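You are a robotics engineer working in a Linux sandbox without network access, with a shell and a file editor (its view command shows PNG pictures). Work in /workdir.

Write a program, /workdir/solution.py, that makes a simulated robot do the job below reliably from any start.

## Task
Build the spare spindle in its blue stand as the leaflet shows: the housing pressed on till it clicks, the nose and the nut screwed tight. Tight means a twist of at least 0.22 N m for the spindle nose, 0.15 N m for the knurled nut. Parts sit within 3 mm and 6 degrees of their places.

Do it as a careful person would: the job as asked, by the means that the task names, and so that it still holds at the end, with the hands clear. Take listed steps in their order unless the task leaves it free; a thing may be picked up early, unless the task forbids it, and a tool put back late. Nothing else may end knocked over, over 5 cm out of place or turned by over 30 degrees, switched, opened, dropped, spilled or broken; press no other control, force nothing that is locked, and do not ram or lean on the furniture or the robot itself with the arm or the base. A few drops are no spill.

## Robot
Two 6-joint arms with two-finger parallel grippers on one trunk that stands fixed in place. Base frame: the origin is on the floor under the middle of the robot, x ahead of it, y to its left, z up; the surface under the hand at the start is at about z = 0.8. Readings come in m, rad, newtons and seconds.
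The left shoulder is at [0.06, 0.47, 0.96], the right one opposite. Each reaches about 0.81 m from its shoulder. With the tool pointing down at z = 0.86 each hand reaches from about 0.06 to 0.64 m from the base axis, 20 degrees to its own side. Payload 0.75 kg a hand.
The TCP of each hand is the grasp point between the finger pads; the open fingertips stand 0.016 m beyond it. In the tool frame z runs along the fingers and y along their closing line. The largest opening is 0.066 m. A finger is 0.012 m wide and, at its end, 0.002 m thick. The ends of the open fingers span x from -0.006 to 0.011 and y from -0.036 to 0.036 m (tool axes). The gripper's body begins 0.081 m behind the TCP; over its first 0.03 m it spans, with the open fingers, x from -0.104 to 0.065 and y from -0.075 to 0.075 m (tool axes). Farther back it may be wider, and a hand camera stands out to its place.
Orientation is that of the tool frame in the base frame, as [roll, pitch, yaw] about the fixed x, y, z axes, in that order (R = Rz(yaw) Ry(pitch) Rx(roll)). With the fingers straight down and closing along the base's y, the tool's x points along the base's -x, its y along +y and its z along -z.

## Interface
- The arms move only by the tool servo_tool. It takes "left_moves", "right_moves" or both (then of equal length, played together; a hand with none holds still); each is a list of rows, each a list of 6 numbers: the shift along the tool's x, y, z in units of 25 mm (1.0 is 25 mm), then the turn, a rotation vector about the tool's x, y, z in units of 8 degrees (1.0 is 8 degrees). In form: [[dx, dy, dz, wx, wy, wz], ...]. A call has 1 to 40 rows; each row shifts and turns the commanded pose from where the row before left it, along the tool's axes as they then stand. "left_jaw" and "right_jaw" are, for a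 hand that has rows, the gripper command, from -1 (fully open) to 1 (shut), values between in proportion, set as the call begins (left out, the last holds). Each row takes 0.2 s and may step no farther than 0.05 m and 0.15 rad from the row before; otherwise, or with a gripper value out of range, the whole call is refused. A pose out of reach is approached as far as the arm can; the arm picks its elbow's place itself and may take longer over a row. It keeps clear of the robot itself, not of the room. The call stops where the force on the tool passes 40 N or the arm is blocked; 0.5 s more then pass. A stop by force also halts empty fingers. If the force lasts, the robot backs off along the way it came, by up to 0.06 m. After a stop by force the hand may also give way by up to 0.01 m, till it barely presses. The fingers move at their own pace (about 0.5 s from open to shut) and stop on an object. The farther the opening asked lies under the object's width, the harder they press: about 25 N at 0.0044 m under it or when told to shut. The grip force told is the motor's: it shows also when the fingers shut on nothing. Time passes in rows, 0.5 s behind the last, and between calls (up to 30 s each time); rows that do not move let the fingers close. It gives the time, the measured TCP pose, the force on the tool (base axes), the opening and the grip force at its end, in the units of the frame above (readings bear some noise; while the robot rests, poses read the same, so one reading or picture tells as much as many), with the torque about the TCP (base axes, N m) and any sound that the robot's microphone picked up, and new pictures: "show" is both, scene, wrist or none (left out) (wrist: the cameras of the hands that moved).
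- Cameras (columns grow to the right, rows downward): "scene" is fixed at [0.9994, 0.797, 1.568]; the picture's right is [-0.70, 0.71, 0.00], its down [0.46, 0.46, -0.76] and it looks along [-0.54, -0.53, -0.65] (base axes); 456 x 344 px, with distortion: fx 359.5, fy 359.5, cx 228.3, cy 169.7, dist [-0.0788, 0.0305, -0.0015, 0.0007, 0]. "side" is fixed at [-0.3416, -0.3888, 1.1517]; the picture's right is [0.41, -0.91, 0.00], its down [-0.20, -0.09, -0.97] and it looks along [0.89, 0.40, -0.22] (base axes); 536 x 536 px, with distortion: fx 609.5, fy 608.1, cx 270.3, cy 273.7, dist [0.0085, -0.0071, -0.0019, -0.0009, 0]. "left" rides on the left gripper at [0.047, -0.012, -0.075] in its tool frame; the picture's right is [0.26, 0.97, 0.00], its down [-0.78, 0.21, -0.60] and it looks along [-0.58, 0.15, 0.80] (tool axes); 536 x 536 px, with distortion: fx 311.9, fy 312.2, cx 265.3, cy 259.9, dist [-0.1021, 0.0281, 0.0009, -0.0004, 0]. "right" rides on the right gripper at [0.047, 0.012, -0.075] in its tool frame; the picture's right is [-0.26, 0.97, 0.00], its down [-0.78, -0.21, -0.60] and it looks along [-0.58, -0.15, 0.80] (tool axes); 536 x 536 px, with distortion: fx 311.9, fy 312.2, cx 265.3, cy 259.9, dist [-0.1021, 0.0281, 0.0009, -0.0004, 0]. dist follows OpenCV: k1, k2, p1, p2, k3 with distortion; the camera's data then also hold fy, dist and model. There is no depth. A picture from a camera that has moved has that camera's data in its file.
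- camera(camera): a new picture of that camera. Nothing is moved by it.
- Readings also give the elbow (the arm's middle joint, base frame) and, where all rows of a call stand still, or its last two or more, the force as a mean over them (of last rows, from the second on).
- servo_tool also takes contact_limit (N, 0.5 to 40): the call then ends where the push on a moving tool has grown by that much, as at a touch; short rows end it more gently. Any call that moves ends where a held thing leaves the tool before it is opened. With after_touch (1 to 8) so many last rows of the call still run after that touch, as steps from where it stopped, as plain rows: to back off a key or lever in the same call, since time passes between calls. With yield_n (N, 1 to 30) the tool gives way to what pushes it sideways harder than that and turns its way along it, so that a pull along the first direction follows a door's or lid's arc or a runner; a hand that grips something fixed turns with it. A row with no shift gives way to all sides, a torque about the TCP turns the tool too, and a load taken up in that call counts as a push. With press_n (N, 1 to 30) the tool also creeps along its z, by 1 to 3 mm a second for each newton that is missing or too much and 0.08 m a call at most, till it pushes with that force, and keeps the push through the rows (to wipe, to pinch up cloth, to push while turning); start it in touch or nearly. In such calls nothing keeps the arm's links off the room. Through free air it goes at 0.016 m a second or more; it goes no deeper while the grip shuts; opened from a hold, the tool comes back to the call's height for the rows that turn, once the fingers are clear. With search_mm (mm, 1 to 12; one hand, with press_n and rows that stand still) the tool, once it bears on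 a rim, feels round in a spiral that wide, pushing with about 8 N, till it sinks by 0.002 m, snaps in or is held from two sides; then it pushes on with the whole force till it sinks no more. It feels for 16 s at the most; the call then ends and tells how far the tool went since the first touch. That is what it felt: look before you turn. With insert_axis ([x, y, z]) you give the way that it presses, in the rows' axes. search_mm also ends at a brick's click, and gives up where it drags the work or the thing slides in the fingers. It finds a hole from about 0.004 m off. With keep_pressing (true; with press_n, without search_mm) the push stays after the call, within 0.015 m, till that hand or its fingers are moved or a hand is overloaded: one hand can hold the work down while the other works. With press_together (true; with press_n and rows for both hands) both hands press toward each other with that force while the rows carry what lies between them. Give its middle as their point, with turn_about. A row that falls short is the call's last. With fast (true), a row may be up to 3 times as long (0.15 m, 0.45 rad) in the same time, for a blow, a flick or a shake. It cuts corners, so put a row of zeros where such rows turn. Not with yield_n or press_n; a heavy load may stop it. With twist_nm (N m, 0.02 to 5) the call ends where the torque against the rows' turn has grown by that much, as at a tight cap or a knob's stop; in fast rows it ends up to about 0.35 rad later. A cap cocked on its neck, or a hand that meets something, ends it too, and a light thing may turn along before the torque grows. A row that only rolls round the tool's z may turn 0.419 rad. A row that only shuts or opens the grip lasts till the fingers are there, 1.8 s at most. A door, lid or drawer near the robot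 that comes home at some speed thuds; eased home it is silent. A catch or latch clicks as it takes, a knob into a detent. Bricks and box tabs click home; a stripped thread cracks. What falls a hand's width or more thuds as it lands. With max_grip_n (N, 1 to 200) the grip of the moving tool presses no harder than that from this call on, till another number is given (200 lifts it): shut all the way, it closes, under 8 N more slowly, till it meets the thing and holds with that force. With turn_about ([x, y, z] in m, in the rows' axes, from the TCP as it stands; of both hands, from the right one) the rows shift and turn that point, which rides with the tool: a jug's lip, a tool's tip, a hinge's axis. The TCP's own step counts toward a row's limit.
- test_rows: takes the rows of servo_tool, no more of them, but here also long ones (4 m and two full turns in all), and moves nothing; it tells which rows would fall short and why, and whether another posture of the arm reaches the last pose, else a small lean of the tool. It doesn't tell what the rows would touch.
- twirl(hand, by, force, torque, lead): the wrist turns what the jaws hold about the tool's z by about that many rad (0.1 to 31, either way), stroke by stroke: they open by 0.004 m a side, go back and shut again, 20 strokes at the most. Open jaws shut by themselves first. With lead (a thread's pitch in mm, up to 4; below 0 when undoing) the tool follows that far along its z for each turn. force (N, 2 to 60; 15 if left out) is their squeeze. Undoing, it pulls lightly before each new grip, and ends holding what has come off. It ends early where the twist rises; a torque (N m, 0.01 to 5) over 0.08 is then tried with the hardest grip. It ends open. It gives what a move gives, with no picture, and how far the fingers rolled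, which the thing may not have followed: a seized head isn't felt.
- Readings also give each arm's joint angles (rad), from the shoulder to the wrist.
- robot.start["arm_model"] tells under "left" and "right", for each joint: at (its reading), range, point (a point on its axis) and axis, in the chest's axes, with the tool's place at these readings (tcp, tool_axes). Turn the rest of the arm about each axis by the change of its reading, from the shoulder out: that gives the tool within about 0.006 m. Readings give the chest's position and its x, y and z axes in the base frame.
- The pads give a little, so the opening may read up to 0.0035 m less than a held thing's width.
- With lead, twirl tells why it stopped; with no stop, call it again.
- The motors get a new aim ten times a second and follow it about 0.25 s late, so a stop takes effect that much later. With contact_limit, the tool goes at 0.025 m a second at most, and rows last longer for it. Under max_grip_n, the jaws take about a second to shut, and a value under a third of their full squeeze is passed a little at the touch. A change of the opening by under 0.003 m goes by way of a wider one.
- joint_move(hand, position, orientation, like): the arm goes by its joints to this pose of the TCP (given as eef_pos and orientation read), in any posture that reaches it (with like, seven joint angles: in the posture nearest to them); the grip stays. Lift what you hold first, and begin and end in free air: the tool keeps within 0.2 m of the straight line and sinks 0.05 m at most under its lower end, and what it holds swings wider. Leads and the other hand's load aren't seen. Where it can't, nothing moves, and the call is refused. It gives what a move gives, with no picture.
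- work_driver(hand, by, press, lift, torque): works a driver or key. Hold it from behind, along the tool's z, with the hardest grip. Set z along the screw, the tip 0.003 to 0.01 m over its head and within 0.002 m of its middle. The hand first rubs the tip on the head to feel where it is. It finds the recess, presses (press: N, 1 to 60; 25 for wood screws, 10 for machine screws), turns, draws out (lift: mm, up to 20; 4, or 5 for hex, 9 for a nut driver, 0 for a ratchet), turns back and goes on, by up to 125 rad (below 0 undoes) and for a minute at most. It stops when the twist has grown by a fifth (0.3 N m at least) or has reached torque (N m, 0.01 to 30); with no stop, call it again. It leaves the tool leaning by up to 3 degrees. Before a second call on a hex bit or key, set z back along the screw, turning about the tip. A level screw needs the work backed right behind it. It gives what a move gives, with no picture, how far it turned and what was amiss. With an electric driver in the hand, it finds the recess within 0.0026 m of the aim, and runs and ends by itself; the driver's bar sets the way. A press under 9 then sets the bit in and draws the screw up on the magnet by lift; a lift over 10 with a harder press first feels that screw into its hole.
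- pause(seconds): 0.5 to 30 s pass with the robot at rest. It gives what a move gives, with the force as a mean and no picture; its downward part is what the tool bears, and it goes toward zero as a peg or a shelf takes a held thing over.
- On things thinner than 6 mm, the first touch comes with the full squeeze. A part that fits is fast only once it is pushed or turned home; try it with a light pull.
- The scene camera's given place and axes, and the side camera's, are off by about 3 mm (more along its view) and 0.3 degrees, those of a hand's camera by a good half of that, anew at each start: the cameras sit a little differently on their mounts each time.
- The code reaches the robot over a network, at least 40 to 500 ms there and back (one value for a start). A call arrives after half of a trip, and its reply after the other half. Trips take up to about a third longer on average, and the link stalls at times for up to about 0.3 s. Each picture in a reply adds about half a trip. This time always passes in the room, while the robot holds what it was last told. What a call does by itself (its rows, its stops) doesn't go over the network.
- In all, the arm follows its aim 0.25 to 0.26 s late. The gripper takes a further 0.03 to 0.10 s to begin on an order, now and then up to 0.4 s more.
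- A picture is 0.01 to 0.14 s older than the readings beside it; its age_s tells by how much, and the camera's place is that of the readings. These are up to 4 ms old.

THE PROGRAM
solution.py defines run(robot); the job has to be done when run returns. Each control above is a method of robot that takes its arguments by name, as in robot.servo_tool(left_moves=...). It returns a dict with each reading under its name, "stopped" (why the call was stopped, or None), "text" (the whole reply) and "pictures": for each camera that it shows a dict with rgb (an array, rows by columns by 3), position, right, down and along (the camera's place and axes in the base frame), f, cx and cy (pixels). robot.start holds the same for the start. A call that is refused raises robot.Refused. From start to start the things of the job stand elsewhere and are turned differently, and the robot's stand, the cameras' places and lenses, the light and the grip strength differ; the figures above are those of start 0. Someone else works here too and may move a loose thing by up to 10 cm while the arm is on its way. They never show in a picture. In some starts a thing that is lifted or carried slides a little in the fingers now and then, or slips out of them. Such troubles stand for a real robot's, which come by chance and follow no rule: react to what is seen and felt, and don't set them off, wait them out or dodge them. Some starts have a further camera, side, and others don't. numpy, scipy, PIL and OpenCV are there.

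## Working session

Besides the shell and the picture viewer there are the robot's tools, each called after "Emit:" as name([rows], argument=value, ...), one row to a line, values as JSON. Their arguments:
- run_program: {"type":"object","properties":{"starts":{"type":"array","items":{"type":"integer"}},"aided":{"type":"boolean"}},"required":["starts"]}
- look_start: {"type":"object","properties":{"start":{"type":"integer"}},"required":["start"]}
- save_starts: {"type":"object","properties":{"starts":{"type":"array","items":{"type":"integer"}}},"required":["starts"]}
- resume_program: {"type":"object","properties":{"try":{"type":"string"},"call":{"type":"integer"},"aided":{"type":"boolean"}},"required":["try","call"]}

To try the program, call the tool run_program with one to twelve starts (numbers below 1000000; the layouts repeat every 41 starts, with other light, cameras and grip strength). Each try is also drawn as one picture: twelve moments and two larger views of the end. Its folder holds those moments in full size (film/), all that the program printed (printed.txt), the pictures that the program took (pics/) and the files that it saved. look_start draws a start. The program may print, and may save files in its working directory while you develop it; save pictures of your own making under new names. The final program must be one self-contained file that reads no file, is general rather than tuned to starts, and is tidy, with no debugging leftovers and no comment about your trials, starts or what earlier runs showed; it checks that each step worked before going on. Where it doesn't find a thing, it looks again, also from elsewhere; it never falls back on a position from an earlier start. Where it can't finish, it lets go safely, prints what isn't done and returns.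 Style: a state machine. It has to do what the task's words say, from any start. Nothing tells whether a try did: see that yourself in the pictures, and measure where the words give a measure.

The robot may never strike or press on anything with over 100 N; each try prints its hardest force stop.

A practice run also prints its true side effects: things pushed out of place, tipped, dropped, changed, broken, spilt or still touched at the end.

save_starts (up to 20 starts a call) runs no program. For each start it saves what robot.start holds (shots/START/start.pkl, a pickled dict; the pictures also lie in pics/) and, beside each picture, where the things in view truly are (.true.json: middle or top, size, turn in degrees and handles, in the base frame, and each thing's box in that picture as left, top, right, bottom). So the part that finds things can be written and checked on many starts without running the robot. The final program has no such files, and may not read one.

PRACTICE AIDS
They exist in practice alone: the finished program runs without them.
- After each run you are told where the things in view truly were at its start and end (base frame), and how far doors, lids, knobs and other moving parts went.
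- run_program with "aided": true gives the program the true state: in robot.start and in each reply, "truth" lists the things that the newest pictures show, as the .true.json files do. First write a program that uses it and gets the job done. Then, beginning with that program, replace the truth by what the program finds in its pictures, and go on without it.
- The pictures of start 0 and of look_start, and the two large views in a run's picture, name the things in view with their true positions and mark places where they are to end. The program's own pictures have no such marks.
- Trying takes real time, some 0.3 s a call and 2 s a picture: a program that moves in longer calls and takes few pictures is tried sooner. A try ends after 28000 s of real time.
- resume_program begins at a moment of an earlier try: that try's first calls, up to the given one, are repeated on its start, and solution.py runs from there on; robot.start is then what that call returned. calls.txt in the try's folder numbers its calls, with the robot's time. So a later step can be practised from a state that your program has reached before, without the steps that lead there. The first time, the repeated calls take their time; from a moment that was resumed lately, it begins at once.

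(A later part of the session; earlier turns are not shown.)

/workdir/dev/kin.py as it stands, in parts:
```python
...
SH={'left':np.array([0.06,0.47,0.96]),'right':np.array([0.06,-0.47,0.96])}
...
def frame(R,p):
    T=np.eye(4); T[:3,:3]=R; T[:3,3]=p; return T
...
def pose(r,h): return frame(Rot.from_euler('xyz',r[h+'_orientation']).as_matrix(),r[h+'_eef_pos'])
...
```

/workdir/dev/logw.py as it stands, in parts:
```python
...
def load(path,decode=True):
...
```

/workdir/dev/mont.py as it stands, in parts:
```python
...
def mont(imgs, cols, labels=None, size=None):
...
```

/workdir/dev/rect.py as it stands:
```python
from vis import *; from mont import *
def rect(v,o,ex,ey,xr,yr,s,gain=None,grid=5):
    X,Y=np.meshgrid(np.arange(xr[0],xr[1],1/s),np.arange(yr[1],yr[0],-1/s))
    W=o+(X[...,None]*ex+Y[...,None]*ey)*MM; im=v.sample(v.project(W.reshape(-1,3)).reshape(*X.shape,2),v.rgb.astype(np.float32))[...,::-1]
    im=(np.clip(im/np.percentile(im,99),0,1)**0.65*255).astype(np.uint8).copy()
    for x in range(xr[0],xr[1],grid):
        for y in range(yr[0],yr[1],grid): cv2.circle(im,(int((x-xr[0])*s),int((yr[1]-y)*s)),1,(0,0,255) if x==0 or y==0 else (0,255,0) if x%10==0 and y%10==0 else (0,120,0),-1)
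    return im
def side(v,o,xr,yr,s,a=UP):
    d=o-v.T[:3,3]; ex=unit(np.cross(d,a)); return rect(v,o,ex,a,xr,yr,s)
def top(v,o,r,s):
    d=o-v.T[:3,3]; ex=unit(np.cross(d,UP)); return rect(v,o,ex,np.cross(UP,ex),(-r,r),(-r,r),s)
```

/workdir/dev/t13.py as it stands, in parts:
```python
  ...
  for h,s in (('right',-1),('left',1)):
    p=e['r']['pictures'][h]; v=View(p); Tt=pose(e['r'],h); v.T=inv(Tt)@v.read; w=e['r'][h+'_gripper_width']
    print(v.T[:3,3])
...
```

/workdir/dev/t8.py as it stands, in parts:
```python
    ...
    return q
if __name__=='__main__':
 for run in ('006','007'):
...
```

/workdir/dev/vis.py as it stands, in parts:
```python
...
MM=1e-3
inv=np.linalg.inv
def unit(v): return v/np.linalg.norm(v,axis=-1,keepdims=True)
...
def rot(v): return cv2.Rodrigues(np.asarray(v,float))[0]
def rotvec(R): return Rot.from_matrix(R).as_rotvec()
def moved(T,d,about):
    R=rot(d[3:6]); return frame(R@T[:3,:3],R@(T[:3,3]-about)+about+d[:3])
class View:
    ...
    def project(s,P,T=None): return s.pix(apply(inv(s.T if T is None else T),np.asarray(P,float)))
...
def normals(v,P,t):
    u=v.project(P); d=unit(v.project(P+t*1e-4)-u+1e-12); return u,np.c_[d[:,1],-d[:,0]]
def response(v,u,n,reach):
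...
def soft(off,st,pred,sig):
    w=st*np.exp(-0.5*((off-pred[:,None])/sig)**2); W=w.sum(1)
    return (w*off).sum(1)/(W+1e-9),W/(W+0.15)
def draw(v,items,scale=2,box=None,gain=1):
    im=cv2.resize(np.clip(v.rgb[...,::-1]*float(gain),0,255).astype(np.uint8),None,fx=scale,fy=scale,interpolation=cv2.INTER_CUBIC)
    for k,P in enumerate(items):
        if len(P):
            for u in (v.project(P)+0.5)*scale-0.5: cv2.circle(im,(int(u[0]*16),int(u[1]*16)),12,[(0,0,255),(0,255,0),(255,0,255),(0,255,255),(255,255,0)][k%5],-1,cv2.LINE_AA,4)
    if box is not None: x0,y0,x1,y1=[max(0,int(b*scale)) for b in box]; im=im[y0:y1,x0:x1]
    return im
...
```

View /workdir/v/a.png

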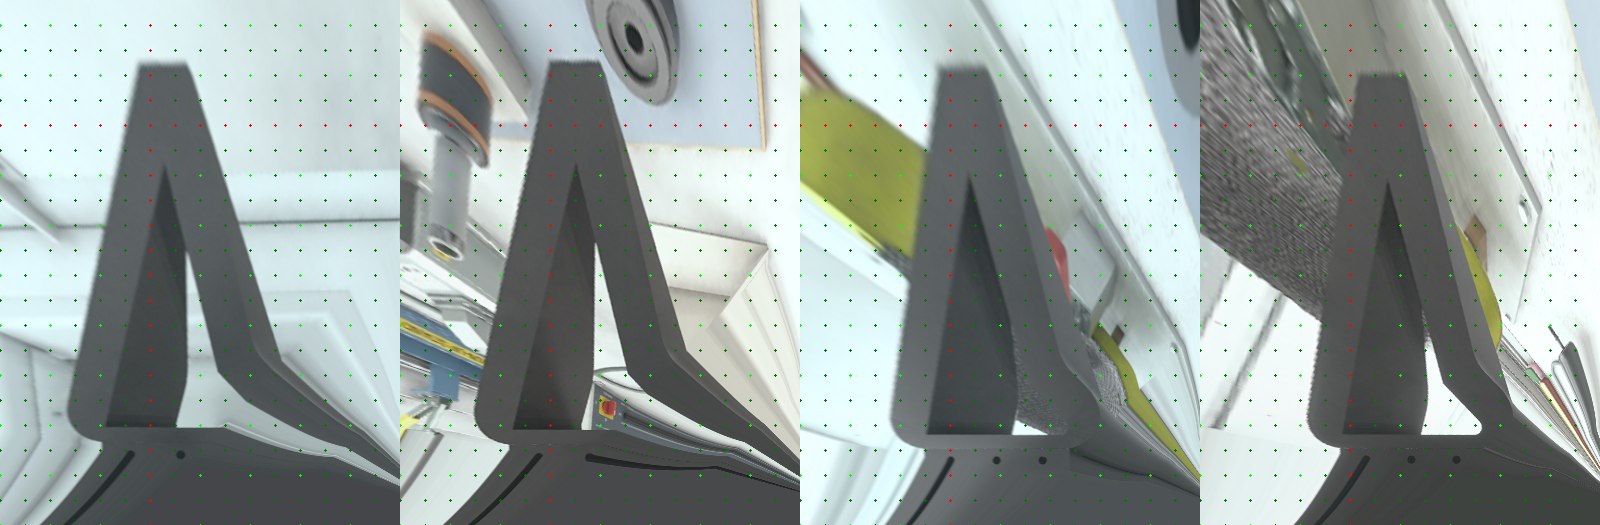

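```bash
cd /workdir; cat > dev/t14.py <<'E'
import sys; sys.path.insert(0,'/workdir/dev')
from vis import *; from logw import load; import pickle
def f(X,h): 
    N=np.array([[0.26,0.97,0],[-.78,.21,-.6],[-.58,.15,.8]]).T if h=='left' else np.array([[-0.26,0.97,0],[-.78,-.21,-.6],[-.58,-.15,.8]]).T
    return np.r_[X[:3,3],rotvec(X[:3,:3]@Rot.from_matrix(N).as_matrix().T)]*1e3
for run in ('011_start1','007_start1','008_start0','008_start3'):
  L=load(f'runs/{run}/log.pkl')
  for h in SH:
    D=np.array([f(inv(pose(e['r'],h))@View(e['r']['pictures'][h]).read,h) for e in L if h in (e['r'].get('pictures') or {})])
    print(run,h,len(D),D.mean(0).round(2),D.std(0).round(2))
for h in SH:
    D=[]
    for s in range(41):
        r=pickle.load(open(f'shots/{s}/start.pkl','rb')); D.append(f(inv(pose(r,h))@View(r['pictures'][h]).read,h))
    D=np.array(D); print(h,D.mean(0).round(2),D.std(0).round(2))
print({k:v for k,v in r['pictures']['left'].items() if k!='rgb'})
E
python dev/t14.py
```

```text
011_start1 left 1 [ 46.51 -12.48 -75.31  -0.02   1.4    0.68] [0. 0. 0. 0. 0. 0.]
011_start1 right 58 [ 46.7   12.03 -76.02   2.97   2.6   -2.71] [0.14 0.14 0.13 0.7  0.62 0.62]
007_start1 left 17 [ 46.54 -11.86 -75.18  -1.61   0.89   1.6 ] [0.25 0.29 0.27 0.8  0.64 0.64]
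007_start1 right 17 [ 46.83  12.07 -75.87   3.05   2.2   -2.62] [0.28 0.16 0.27 0.77 0.81 0.95]
008_start0 left 8 [ 46.34 -12.42 -75.08  -2.25   4.14   2.02] [0.09 0.33 0.25 0.67 0.46 0.32]
008_start0 right 4 [ 46.86  11.89 -76.2   -0.16   1.76  -1.42] [0.12 0.17 0.14 0.76 0.79 0.42]
008_start3 left 4 [ 46.58 -12.7  -75.15  -3.22   1.62   1.64] [0.21 0.33 0.09 0.49 1.04 0.74]
008_start3 right 8 [ 46.94  12.18 -75.89   1.54   1.01  -2.3 ] [0.13 0.14 0.19 1.03 0.44 0.63]
left [ 47.16 -12.52 -75.4   -2.04   2.03   1.75] [0.68 0.57 0.14 1.1  1.03 0.8 ]
right [ 47.17  12.51 -75.99   1.92   2.06  -2.  ] [0.4  0.37 0.18 0.99 1.14 0.97]
{'position': array([0.2848, 0.1111, 1.109 ]), 'right': array([-0.2551,  0.9669,  0.0092]), 'down': array([0.7814, 0.2005, 0.5909]), 'along': array([ 0.5695,  0.1579, -0.8067]), 'f': 311.9, 'cx': 265.3, 'cy': 259.9, 'fy': 312.2, 'dist': array([-0.1021,  0.0281,  0.0009, -0.0004,  0.    ]), 'model': 'radial', 'age_s': 0.033}
```

```bash
cd /workdir; cat > dev/finger.py <<'E'
import sys; sys.path.insert(0,'/workdir/dev')
from vis import *; from mont import *; from logw import load; import pickle
def mount(h):
    s=1 if h=='right' else -1
    N=np.array([[-0.26*s,0.97,0],[-.78,-.21*s,-.6],[-.58,-.15*s,.8]]).T
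    return frame(rot(np.array([2*s,2,-2*s])*1e-3)@Rot.from_matrix(N).as_matrix(),[0.0468,0.0122*s,-0.0756])
D=[]
for s in range(41):
    r=pickle.load(open(f'shots/{s}/start.pkl','rb'))
    for h in SH: D.append(((s,h),View(r['pictures'][h]),r[h+'_gripper_width']))
for s in (0,3,13):
    L=load(f'runs/008_start{s}/log.pkl')
    for e in L[9:12]:
        for h in SH: D.append(((s,h),View(e['r']['pictures'][h]),e['r'][h+'_gripper_width']))
for k,v,w in D: v.T=mount(k[1])
# vertices: x, y outward, z
Vx=np.array([(-4,0.5,15),(6.5,0.5,15),(19,6.5,-36),(-27,8,-53),(0,3,-3),(-19,8,-57),(8,7,-44),(6.5,2,15),(19,27,-36)],float)
SEG=[(0,3),(1,2),(0,1),(4,5),(4,6),(7,8)]
def samples(Vx,key,w):
    P=[];T=[];G=[]; near=1 if key[1]=='right' else -1
    for sg in (-1,1):
        for i,(a,b) in enumerate(SEG):
            faces=sg*near<0 or w>0.03
            if w<0.005 and i!=5: continue
            if i in(0,2,3,4) and not faces: continue
            if i in (3,4) and sg*near>0 and w<0.05: continue
            t=np.linspace(0.06,0.9 if i!=5 and i!=1 else 0.6,6 if i==2 else 25)[:,None]; p=(Vx[a]+t*(Vx[b]-Vx[a]))*MM; d=np.tile(unit(Vx[b]-Vx[a]),(len(t),1))
            p[:,1]=(p[:,1]+w/2)*sg; d[:,1]*=sg; P.append(p); T.append(d); G+=[i]*len(t)
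    return np.vstack(P),np.vstack(T),np.array(G)
if __name__=='__main__':
    keys=sorted({d[0] for d in D}); K=Vx.size; M={k:mount(k[1]) for k in keys}; V0=Vx.copy()
    for sig in (8,6,5,4,3,3,2,2,1.5,1,1):
        data=[]
        for k,v,w in D:
            v.T=M[k]; P,t,G=samples(Vx,k,w); u,n=normals(v,P,t); ok=(u>5).all(1)&(u<530).all(1)
            off,st=response(v,u,n,int(2.5*sig+2)); st=st*ok[:,None]
            J=np.stack([((v.project(samples(Vx+d.reshape(-1,3),k,w)[0])-u)*n).sum(1)/1e-3 for d in np.eye(K)*1e-3],1)
            Jc=np.stack([((v.project(P,moved(v.T,d,v.T[:3,3]))-u)*n).sum(1)/1e-5 for d in np.eye(6)*1e-5],1)
            data.append((np.r_[np.arange(K),K+6*keys.index(k)+np.arange(6)],np.c_[J,Jc],off,st,G,5 if w<0.06 else 1))
        N=K+6*len(keys); x=np.zeros(N)
        for _ in range(4):
            H=np.zeros((N,N)); g=np.zeros(N); H[:K,:K]=np.eye(K)/9; g[:K]=(V0-Vx).ravel()/9; R=[]
            for i,k in enumerate(keys):
                ic=K+6*i+np.arange(6); Lm=np.repeat([0.0012,0.003],3)**-2.; H[ic,ic]+=Lm; m=mount(k[1]); g[ic]-=Lm*np.r_[M[k][:3,3]-m[:3,3],rotvec(M[k][:3,:3]@m[:3,:3].T)]
            for idx,J,off,st,G,wt in data:
                y,w=soft(off,st,J@x[idx],sig); w2=wt*w/(2*sig)**2; H[np.ix_(idx,idx)]+=(J.T*w2)@J; g[idx]+=(J.T*w2)@y; R.append(np.c_[G,w,y-J@x[idx]])
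            x=np.linalg.solve(H,g)
        Vx=Vx+x[:K].reshape(-1,3)
        for i,k in enumerate(keys): M[k]=moved(M[k],x[K+6*i:K+6*i+6],M[k][:3,3])
    print(Vx.round(2)); R=np.vstack(R)
    for i in range(len(SEG)): r=R[R[:,0]==i]; print(SEG[i],r[:,1].mean().round(2),np.sqrt(np.average(r[:,2]**2,weights=r[:,1])).round(2))
    for h in SH:
        E=np.array([np.r_[M[k][:3,3]-mount(h)[:3,3],rotvec(M[k][:3,:3]@mount(h)[:3,:3].T)] for k in keys if k[1]==h])*1e3; print(h,E.mean(0).round(2),E.std(0).round(2))
    pickle.dump((Vx,M),open('dev/finger.pkl','wb'))
    ims=[]
    for i in (0,1,7,82,83,84,85,86,87):
        k,v,w=D[i]; v.T=M[k]; ims.append(draw(v,[samples(Vx,k,w)[0]],1,(0,140,536,536),2))
    cv2.imwrite('v/a.png',mont(ims,3))
E
time python dev/finger.py
```

```text
[[ -1.55  -0.19  15.59]
 [  8.29   0.11  16.45]
 [ 24.75   3.   -34.32]
 [-26.13   6.58 -53.43]
 [  1.99   1.68  -1.81]
 [-17.62   6.96 -57.6 ]
 [ 10.33   5.65 -43.68]
 [  8.65   0.96  14.96]
 [ 19.1   23.96 -37.33]]
(0, 3) 0.85 0.35
(1, 2) 0.67 0.93
(0, 1) 0.85 0.26
(4, 5) 0.81 0.21
(4, 6) 0.85 0.25
(7, 8) 0.85 0.4
left [ 0.21 -0.31 -0.29 -0.37 -0.13 -3.47] [1.52 1.09 1.95 1.13 1.07 1.75]
right [-0.28  0.51  0.27 -0.75  0.1   3.18] [1.18 1.06 1.36 1.28 0.76 1.62]
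real	0m53.121s
user	0m52.134s
sys	0m0.987s
```

View /workdir/v/a.png

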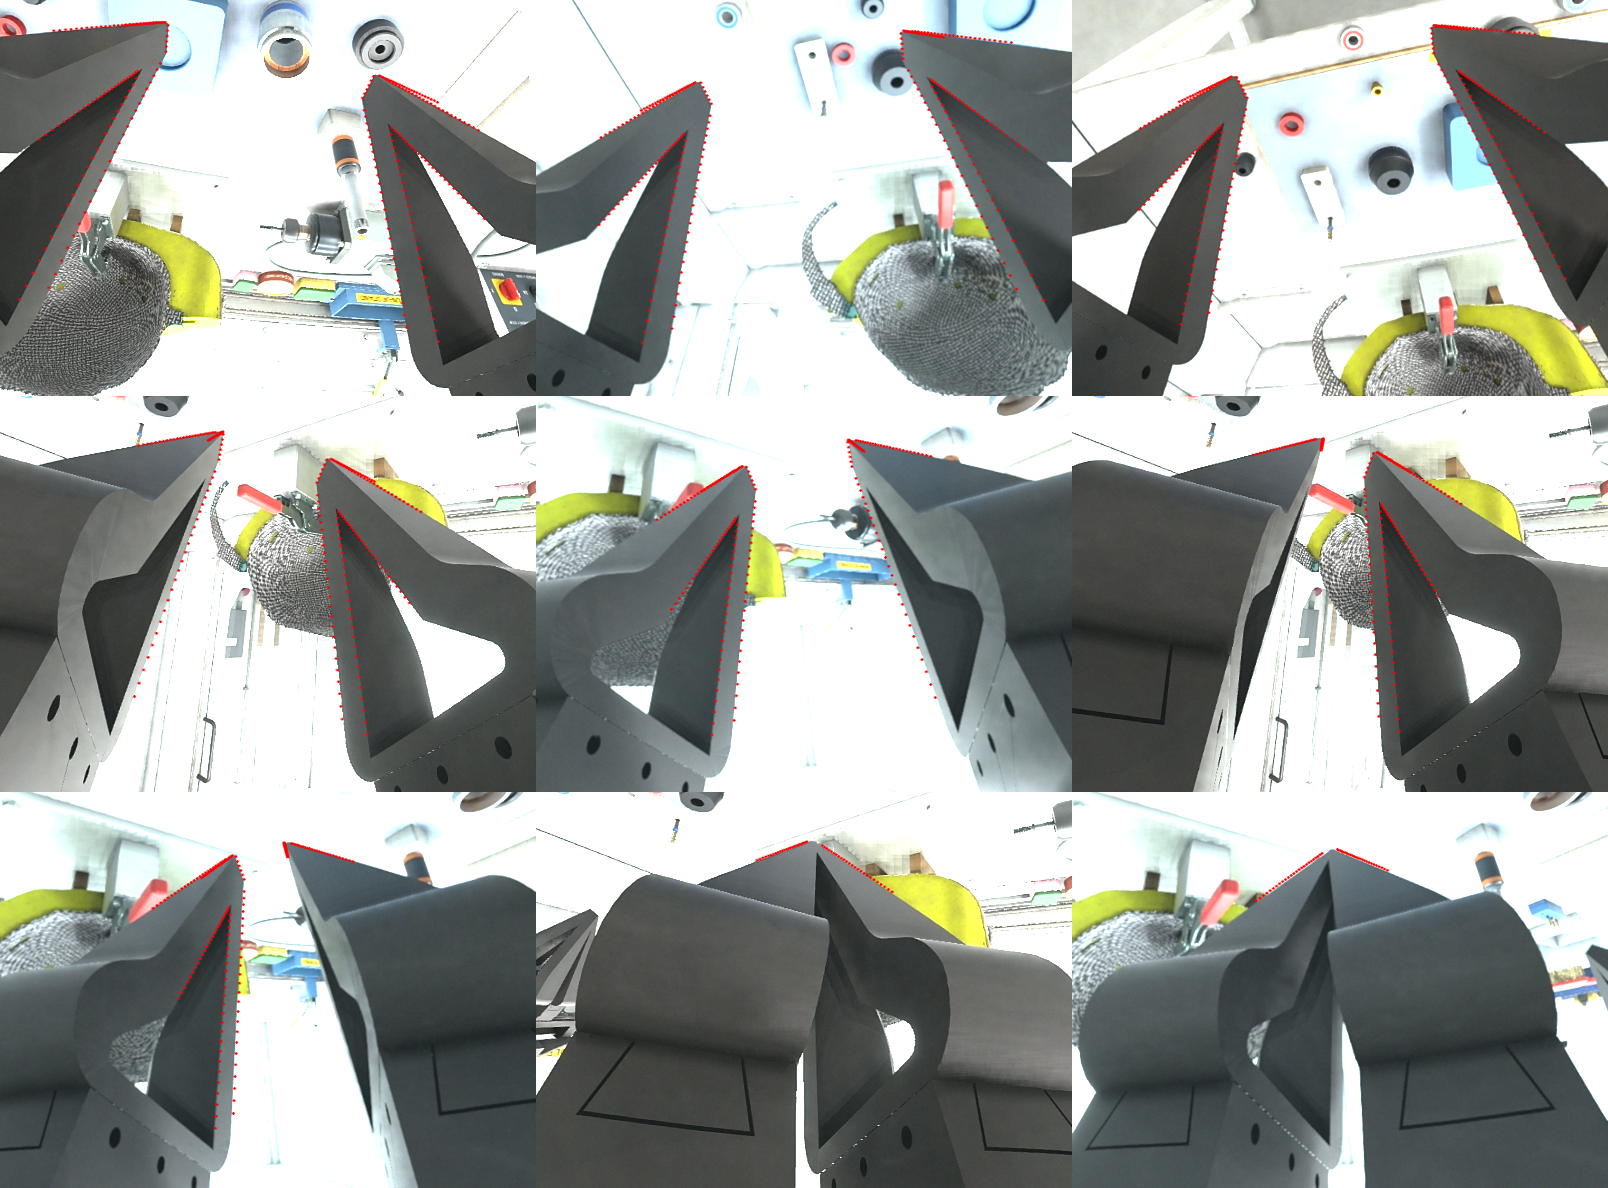

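```bash
cd /workdir; cat > dev/t15.py <<'E'
from finger import *
from rect import rect
Vx,M=pickle.load(open('dev/finger.pkl','rb'))
ims=[]
for i in (84,83):
    k,v,w=D[i]; v.T=M[k]; s=-1 if k[1]=='right' else 1; print(k,w)
    ims.append(rect(v,np.array([0,s*(w/2+0.00154),0]),np.array([1.,0,0]),np.array([0,-s*0.098,1]),(-40,40),(-80,25),5))
k,v,w=D[86]; v.T=M[k]; print(k,w)
L=load('runs/008_start3/log.pkl')
for e in L[13:]:
    for c,p in (e['r'].get('pictures') or {}).items(): print(e['n'],c)
e=L[15]; p=list(e['r']['pictures'].values())[0]
ims.append(cv2.resize(((p['rgb'][60:270,40:400,::-1]/255.)**0.55*255).astype(np.uint8),None,fx=2.5,fy=2.5,interpolation=cv2.INTER_CUBIC))
cv2.imwrite('v/a.png',np.hstack(ims))
E
python dev/t15.py; ls runs/008_start0/film
```

```text
(0, 'left') 0.0161
(0, 'right') 0.033
(0, 'left') 0.0
13 right
15 right
26 right
28 right
00_0s.png
01_5s.png
02_5s.png
03_13s.png
04_18s.png
05_24s.png
06_24s.png
07_30s.png
08_35s.png
09_41s.png
10_41s.png
11_43s.png
```

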